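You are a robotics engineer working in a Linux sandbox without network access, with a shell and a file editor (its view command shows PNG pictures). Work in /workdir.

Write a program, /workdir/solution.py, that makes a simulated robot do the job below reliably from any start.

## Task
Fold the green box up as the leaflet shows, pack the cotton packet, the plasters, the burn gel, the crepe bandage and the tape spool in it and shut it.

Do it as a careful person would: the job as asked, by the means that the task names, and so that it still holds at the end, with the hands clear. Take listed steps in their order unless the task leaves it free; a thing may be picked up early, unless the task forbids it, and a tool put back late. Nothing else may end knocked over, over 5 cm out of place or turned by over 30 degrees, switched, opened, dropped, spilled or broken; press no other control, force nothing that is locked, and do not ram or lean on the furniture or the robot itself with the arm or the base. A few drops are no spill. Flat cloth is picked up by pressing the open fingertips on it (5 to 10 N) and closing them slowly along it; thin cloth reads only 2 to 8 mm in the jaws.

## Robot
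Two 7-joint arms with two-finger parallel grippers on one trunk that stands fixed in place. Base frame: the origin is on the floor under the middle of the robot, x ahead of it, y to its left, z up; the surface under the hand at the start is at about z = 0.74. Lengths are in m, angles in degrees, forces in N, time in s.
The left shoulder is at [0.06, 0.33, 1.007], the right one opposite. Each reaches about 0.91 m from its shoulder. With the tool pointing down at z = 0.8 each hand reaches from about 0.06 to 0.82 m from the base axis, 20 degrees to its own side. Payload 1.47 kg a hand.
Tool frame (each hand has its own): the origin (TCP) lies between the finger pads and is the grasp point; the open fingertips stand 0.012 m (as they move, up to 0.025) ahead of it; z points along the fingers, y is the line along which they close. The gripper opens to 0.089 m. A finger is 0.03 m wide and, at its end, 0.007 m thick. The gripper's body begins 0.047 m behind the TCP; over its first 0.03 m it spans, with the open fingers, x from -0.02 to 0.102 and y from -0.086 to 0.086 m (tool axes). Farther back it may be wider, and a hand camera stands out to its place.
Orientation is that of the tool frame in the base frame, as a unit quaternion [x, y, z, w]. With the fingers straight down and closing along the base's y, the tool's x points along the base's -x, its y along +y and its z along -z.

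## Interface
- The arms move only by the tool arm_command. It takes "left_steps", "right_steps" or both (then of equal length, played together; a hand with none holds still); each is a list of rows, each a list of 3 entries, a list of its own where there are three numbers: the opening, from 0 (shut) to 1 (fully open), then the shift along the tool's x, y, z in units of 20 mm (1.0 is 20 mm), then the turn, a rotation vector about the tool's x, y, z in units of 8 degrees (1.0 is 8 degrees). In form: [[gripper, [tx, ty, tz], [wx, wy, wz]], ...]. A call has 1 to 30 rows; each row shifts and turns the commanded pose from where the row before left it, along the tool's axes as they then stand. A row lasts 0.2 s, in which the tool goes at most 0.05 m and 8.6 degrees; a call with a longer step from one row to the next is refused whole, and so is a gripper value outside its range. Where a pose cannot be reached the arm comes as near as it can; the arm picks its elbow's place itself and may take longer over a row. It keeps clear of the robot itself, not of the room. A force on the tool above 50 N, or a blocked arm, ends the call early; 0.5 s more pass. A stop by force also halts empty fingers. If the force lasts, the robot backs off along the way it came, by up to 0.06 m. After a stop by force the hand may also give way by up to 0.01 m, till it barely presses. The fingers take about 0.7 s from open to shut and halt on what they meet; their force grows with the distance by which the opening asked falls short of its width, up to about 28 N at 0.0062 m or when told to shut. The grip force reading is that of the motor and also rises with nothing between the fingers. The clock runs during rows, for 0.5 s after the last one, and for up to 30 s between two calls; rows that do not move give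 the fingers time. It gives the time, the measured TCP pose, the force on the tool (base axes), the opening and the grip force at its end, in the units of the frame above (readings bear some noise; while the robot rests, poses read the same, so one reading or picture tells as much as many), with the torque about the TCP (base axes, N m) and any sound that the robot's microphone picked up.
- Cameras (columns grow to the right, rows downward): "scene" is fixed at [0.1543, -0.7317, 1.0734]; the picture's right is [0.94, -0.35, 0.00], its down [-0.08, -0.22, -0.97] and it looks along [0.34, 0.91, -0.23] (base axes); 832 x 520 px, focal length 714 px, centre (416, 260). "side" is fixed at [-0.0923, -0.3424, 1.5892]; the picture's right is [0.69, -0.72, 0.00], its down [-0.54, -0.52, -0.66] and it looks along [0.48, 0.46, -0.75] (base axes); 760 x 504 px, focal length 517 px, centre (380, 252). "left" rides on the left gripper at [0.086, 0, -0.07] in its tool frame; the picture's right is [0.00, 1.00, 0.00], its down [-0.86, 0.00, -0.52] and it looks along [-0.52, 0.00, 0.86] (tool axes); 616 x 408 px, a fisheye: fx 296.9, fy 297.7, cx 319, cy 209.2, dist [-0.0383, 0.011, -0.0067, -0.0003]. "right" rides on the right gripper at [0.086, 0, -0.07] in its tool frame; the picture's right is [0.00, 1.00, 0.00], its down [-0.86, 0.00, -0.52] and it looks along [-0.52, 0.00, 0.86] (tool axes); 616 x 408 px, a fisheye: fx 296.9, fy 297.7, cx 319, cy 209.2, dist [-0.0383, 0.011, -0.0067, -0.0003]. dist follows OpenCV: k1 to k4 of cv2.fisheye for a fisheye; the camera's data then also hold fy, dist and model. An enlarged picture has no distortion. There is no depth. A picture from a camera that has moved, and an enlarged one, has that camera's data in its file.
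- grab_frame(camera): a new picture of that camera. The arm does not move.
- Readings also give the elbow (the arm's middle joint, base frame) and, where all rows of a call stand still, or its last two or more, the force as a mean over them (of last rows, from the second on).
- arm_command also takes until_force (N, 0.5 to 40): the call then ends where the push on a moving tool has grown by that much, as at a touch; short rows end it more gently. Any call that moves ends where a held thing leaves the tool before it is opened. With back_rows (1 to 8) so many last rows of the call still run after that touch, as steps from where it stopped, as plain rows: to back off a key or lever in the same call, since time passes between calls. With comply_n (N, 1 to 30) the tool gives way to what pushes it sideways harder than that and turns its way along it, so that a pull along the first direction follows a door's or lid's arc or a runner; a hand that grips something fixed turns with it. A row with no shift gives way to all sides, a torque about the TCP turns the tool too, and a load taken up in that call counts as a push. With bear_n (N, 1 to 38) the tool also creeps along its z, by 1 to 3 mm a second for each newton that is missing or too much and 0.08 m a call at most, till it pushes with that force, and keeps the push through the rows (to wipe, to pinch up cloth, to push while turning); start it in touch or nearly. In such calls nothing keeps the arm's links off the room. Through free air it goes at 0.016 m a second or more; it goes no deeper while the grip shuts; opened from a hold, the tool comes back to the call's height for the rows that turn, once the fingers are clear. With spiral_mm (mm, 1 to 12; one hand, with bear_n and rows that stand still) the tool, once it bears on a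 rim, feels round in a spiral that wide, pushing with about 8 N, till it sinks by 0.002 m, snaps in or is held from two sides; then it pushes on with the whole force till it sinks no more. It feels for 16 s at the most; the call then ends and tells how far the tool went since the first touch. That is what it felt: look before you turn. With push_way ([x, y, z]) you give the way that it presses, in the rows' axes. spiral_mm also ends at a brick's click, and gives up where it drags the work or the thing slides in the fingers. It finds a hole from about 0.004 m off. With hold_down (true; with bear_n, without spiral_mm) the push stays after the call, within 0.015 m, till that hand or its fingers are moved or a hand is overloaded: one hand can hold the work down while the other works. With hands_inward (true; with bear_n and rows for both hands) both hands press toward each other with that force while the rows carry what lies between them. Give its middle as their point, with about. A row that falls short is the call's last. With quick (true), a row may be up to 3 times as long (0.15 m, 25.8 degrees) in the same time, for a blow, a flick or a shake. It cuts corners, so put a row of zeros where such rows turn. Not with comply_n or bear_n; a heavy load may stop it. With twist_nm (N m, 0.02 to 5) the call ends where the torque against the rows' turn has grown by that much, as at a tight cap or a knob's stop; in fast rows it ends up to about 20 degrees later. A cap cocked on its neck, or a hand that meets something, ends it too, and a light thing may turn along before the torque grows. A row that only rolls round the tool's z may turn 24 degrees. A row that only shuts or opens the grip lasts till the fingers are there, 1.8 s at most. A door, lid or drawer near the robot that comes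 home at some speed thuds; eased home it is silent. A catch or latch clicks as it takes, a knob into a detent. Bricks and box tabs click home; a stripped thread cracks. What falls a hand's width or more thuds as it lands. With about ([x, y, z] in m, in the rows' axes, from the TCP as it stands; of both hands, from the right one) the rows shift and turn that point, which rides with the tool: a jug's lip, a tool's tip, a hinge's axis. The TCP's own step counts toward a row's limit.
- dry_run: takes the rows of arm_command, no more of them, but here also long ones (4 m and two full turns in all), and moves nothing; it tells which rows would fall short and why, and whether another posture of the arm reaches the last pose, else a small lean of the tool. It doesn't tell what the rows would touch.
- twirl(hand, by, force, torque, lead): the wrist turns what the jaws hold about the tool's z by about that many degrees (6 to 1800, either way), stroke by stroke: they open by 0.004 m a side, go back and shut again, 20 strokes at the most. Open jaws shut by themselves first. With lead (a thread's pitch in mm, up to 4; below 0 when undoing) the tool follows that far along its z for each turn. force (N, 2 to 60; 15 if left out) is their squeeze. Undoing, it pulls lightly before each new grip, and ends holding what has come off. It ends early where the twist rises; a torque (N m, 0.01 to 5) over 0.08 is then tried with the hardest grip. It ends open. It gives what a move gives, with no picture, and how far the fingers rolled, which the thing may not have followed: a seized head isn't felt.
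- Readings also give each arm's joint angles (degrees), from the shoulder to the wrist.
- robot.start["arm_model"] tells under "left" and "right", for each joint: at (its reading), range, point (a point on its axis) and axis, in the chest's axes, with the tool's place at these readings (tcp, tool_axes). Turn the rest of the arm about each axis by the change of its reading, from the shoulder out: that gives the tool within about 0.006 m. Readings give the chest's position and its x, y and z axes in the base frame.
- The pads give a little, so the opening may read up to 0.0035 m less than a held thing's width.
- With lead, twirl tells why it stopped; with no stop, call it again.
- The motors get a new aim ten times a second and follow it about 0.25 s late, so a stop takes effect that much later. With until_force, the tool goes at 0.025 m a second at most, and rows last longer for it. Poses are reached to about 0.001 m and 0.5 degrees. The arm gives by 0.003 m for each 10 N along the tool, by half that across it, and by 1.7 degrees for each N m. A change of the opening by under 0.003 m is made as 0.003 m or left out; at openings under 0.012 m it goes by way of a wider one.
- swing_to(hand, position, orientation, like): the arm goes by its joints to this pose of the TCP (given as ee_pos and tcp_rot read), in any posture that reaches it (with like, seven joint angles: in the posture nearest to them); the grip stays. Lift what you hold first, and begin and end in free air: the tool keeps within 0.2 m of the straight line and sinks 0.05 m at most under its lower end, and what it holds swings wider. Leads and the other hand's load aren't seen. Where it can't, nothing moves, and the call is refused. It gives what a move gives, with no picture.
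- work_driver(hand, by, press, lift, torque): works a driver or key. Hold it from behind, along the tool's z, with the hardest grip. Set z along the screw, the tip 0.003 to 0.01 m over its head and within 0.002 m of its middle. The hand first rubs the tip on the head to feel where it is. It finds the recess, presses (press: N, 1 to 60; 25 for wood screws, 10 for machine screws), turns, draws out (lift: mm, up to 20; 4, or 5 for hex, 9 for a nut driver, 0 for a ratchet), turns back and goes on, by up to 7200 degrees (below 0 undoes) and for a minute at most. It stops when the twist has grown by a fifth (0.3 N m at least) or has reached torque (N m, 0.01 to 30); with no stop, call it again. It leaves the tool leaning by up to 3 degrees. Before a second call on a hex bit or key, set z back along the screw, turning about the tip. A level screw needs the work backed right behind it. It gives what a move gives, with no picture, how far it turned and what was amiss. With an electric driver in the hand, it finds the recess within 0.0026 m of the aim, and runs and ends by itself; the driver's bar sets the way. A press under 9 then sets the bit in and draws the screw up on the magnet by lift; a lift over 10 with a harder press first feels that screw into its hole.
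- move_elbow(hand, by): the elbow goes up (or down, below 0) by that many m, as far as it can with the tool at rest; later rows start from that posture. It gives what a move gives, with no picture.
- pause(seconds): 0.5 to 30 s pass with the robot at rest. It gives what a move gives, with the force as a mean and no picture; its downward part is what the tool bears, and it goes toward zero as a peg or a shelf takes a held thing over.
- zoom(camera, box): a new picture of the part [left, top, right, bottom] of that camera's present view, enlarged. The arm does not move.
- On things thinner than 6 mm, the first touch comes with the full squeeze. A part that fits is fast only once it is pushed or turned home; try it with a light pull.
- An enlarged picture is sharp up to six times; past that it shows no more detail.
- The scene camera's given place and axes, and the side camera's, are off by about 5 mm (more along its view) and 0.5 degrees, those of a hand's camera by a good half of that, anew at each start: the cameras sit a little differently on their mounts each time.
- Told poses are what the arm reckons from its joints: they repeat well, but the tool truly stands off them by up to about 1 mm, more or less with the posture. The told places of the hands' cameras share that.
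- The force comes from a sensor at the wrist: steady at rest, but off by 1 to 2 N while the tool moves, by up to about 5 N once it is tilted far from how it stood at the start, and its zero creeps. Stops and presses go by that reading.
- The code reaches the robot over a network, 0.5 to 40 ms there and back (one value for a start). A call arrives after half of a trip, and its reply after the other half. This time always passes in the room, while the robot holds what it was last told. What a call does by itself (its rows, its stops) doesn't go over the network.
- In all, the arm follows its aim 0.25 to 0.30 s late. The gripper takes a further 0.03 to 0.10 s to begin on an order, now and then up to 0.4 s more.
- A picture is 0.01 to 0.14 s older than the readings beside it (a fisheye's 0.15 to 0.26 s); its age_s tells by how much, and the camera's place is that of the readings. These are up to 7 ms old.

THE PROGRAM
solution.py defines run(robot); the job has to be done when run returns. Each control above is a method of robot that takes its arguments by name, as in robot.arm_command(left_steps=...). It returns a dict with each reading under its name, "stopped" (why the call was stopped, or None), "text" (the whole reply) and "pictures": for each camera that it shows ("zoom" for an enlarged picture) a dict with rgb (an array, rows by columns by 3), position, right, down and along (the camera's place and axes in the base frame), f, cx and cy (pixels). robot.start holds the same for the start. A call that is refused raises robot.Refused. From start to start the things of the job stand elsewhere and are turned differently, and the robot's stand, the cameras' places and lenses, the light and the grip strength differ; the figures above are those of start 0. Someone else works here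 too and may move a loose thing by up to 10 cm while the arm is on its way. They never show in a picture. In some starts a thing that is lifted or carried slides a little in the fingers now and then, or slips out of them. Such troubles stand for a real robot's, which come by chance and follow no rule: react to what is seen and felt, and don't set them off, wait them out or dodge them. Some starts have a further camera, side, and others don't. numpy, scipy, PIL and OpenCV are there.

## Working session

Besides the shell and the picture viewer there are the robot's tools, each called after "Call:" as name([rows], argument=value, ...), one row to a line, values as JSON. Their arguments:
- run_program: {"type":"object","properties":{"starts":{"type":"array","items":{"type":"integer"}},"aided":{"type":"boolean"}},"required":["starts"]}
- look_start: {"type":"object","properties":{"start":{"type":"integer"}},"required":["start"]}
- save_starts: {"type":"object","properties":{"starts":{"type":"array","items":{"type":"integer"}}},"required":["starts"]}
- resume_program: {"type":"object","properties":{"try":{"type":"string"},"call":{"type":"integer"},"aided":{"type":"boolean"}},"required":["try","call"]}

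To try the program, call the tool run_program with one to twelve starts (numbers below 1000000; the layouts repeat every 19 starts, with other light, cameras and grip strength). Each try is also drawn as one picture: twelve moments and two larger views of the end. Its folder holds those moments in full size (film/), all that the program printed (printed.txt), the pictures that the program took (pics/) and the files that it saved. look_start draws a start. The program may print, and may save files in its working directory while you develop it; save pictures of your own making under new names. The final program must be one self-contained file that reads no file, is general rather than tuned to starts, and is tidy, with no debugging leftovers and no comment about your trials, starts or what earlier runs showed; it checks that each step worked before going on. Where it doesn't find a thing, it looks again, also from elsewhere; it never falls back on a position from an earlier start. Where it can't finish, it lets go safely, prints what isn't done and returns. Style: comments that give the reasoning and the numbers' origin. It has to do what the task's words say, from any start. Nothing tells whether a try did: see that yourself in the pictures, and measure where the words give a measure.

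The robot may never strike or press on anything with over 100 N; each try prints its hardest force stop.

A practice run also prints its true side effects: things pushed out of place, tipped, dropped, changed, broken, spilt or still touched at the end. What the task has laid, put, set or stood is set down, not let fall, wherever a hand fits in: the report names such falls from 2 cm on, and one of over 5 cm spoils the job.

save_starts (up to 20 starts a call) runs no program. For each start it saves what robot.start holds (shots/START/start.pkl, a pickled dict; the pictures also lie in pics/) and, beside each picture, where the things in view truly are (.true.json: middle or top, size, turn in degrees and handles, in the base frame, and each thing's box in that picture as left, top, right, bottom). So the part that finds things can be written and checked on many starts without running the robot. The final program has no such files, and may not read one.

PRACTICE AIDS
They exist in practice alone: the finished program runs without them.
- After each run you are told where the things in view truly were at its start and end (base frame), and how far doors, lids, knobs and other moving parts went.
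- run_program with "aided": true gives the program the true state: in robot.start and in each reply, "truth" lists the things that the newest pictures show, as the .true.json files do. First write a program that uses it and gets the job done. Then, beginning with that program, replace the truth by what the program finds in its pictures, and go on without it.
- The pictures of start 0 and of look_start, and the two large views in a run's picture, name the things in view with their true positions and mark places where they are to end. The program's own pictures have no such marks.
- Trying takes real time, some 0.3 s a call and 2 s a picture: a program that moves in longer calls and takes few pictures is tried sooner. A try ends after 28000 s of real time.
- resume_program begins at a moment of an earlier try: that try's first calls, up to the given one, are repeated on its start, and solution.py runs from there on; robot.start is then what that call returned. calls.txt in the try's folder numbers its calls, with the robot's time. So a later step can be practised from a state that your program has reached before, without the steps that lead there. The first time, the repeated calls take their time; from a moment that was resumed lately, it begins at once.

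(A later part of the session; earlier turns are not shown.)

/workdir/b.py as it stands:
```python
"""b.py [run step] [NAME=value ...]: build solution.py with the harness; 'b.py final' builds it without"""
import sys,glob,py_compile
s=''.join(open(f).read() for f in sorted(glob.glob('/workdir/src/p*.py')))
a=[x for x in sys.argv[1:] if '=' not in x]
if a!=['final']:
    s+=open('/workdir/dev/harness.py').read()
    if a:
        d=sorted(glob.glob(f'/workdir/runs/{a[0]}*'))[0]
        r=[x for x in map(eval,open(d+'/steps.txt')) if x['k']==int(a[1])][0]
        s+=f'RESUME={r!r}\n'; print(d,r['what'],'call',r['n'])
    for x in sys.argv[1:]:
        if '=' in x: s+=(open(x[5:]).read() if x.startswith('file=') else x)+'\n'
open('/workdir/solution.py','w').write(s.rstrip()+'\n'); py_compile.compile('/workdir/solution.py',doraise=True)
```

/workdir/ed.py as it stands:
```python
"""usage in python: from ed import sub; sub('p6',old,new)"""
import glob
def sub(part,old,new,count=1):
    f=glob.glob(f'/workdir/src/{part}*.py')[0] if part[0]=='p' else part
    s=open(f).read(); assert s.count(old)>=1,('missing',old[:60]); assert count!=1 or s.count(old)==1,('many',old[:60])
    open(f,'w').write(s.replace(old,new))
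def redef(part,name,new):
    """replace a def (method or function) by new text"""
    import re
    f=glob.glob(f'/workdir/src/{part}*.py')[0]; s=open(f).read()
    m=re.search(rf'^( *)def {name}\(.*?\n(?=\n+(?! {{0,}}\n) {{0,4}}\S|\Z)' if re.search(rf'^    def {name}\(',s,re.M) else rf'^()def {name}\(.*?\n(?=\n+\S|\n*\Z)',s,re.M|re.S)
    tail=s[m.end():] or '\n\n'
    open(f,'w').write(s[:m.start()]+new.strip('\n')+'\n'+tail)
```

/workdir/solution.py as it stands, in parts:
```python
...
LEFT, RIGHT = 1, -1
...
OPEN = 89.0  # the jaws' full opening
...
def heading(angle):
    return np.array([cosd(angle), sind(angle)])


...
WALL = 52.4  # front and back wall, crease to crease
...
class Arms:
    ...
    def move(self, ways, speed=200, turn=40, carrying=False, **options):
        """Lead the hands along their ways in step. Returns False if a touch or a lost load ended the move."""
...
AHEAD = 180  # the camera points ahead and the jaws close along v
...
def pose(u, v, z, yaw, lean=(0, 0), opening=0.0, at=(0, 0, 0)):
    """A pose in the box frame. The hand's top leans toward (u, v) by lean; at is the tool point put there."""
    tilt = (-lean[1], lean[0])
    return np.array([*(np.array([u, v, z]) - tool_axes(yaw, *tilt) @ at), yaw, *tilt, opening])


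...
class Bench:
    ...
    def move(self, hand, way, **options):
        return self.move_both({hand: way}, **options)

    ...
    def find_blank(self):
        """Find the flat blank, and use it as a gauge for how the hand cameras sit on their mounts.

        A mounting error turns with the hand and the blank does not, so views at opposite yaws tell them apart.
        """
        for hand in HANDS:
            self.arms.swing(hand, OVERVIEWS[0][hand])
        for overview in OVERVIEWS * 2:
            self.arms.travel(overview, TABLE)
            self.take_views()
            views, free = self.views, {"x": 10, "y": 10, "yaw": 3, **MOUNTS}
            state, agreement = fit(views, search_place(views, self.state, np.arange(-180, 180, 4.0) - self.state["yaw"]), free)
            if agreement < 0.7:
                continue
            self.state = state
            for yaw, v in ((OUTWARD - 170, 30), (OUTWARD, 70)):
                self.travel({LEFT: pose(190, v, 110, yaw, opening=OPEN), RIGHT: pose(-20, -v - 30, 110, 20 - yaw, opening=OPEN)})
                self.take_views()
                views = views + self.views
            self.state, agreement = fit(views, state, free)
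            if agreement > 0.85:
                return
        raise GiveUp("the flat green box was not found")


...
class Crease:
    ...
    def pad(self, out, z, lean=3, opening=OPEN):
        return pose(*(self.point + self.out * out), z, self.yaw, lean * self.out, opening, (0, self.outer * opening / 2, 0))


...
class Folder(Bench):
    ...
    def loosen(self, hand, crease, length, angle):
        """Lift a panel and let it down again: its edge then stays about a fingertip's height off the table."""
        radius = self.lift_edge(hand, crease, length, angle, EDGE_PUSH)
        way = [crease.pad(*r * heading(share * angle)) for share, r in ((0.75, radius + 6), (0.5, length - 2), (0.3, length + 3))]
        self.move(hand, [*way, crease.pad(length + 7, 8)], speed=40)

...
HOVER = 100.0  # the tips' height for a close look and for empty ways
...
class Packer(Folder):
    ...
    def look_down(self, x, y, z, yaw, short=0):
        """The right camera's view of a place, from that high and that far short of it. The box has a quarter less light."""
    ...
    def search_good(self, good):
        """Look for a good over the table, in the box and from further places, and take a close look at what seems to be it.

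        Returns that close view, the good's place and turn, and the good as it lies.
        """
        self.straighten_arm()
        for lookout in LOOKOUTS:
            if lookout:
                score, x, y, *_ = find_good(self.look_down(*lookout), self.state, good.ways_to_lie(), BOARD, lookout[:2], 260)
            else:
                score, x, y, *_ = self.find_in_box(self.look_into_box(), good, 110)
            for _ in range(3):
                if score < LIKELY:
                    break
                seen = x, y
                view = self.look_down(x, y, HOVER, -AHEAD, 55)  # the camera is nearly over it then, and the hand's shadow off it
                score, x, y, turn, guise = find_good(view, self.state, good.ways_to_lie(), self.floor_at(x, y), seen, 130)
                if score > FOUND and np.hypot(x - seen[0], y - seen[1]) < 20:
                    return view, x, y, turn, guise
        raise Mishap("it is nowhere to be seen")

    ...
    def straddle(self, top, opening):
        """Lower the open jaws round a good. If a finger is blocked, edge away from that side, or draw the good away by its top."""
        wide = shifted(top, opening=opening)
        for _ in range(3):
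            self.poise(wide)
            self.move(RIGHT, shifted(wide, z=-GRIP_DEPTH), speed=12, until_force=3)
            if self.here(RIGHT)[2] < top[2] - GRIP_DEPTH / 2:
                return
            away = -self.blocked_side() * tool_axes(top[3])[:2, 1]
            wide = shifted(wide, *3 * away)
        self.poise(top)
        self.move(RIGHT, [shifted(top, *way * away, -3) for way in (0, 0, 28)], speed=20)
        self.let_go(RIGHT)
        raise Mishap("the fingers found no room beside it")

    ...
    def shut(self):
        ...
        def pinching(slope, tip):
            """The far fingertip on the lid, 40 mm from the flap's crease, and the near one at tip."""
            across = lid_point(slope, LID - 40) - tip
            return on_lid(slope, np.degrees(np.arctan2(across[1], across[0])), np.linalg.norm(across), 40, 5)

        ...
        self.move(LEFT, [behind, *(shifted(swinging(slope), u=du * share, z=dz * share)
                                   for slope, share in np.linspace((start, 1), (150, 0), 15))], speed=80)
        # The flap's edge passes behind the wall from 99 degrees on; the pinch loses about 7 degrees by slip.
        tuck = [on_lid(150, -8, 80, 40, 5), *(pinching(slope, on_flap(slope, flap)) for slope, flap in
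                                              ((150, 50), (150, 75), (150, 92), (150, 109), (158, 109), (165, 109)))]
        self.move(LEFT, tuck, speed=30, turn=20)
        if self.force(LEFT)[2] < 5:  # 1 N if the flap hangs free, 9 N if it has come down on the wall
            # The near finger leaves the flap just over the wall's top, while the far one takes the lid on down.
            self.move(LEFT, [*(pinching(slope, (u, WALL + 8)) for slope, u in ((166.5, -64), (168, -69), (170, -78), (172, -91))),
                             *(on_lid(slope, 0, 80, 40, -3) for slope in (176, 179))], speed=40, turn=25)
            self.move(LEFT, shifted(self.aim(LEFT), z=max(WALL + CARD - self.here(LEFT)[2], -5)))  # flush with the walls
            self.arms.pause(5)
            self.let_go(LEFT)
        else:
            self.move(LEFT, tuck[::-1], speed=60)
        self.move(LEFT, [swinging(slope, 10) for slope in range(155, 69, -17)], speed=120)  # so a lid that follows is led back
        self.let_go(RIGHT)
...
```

```bash
cd /workdir && cat > /tmp/e.py <<'E'
import sys; sys.path.insert(0,'/workdir')
from ed import *
sub('p5','''opening=OPEN), RIGHT: pose(-20, -v - 30''','''opening=OPEN),
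                             RIGHT: pose(-20, -v - 30''')
sub('p6','''        way = [crease.pad(*r * heading(share * angle)) for share, r''','''        way = [crease.pad(*r * heading(share * angle))
               for share, r''')
sub('p7','''                view = self.look_down(x, y, HOVER, -AHEAD, 55)  # the camera is nearly over it then, and the hand's shadow off it''',
'''                view = self.look_down(x, y, HOVER, -AHEAD, 55)  # puts the camera over it and the hand's shadow off it''')
sub('p7','''"""Lower the open jaws round a good. If a finger is blocked, edge away from that side, or draw the good away by its top."""''',
'''"""Lower the open jaws round a good. If a finger is blocked, edge away, or else draw the good away by its top."""''')
sub('p7','''            self.move(LEFT, [*(pinching(slope, (u, WALL + 8)) for slope, u in ((166.5, -64), (168, -69), (170, -78), (172, -91))),''',
'''            leaving = ((166.5, -64), (168, -69), (170, -78), (172, -91))
            self.move(LEFT, [*(pinching(slope, (u, WALL + 8)) for slope, u in leaving),''')
E
python3 /tmp/e.py; awk 'length>128{print FILENAME": "FNR": "$0}' src/*.py; python3 b.py final; cp solution.py dev/final_120.py; cp -r src dev/src_bak_120; diff dev/final_115.py solution.py
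```

```text
433c433,434
<     return [(colour, np.float32(region / region.sum() - 0.7 * seam / seam.sum())) for (colour, region), seam in zip(parts, seams)]
---
>     return [(colour, np.float32(region / region.sum() - 0.7 * seam / seam.sum()))
>             for (colour, region), seam in zip(parts, seams)]
634a636
>         self.retries = 0  # of the present step; checks that only secure a margin for later steps ease with each
682c684,685
<                 self.move_both({hand: [shifted(goal, z=self.aim(hand)[2] - goal[2]), goal] for hand, goal in goals.items()}, speed=120)
---
>                 ways = {hand: [shifted(goal, z=self.aim(hand)[2] - goal[2]), goal] for hand, goal in goals.items()}
>                 self.move_both(ways, speed=120)
750c753,754
<             state, agreement = fit(views, search_place(views, self.state, np.arange(-180, 180, 4.0) - self.state["yaw"]), free)
---
>             turns = np.arange(-180, 180, 4.0) - self.state["yaw"]
>             state, agreement = fit(views, search_place(views, self.state, turns), free)
755c759,760
<                 self.travel({LEFT: pose(190, v, 110, yaw, opening=OPEN), RIGHT: pose(-20, -v - 30, 110, 20 - yaw, opening=OPEN)})
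---
>                 self.travel({LEFT: pose(190, v, 110, yaw, opening=OPEN),
>                              RIGHT: pose(-20, -v - 30, 110, 20 - yaw, opening=OPEN)})
813c818,819
<         for _ in range(tries):
---
>         for retries in range(tries):
>             self.retries = retries
917c923,924
<         way = [crease.pad(*r * heading(share * angle)) for share, r in ((0.75, radius + 6), (0.5, length - 2), (0.3, length + 3))]
---
>         way = [crease.pad(*r * heading(share * angle))
>                for share, r in ((0.75, radius + 6), (0.5, length - 2), (0.3, length + 3))]
945,947c952,956
<         self.expect(dict.fromkeys(ears, -35), 5)  # bending a side so far splays its ears outward
<         self.check([{name: a, **dict.fromkeys(ears, e)} for a in range(0, 121, 10) for e in (0, -35)])
<         return 80 < self.state[name] < 110
---
>         # A full bend leaves the ears splayed by about 35 degrees. Each degree that the side lacks takes 4 off that,
>         # so they show a shortfall better than the side itself, and it cannot be mended once they are folded in.
>         self.expect(dict.fromkeys(ears, -35), 5)
>         self.check([{name: a, **dict.fromkeys(ears, e)} for a in range(0, 121, 10) for e in (0, -15, -35)])
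>         return 80 < self.state[name] < 110 and np.mean([self.state[ear] for ear in ears]) < -22 + 4 * self.retries
987c996
<         return all(87 < self.state[f"{SIDE[hand]} side"] < 100 for hand in HANDS)
---
>         return all(abs(self.state[f"{SIDE[hand]} side"] - 93) < 6 + 2 * self.retries for hand in HANDS)
1108c1117
<         return 87 < self.state[name] < 105  # a wing that leans outward would land on the side wall
---
>         return 87 - self.retries < self.state[name] < 105  # a wing that leans outward would land on the side wall
1215c1224
<                 view = self.look_down(x, y, HOVER, -AHEAD, 55)  # the camera is nearly over it then, and the hand's shadow off it
---
>                 view = self.look_down(x, y, HOVER, -AHEAD, 55)  # puts the camera over it and the hand's shadow off it
1253c1262
<         """Lower the open jaws round a good. If a finger is blocked, edge away from that side, or draw the good away by its top."""
---
>         """Lower the open jaws round a good. If a finger is blocked, edge away, or else draw the good away by its top."""
1413c1422,1423
<             self.move(LEFT, [*(pinching(slope, (u, WALL + 8)) for slope, u in ((166.5, -64), (168, -69), (170, -78), (172, -91))),
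---
>             leaving = ((166.5, -64), (168, -69), (170, -78), (172, -91))
>             self.move(LEFT, [*(pinching(slope, (u, WALL + 8)) for slope, u in leaving),
```

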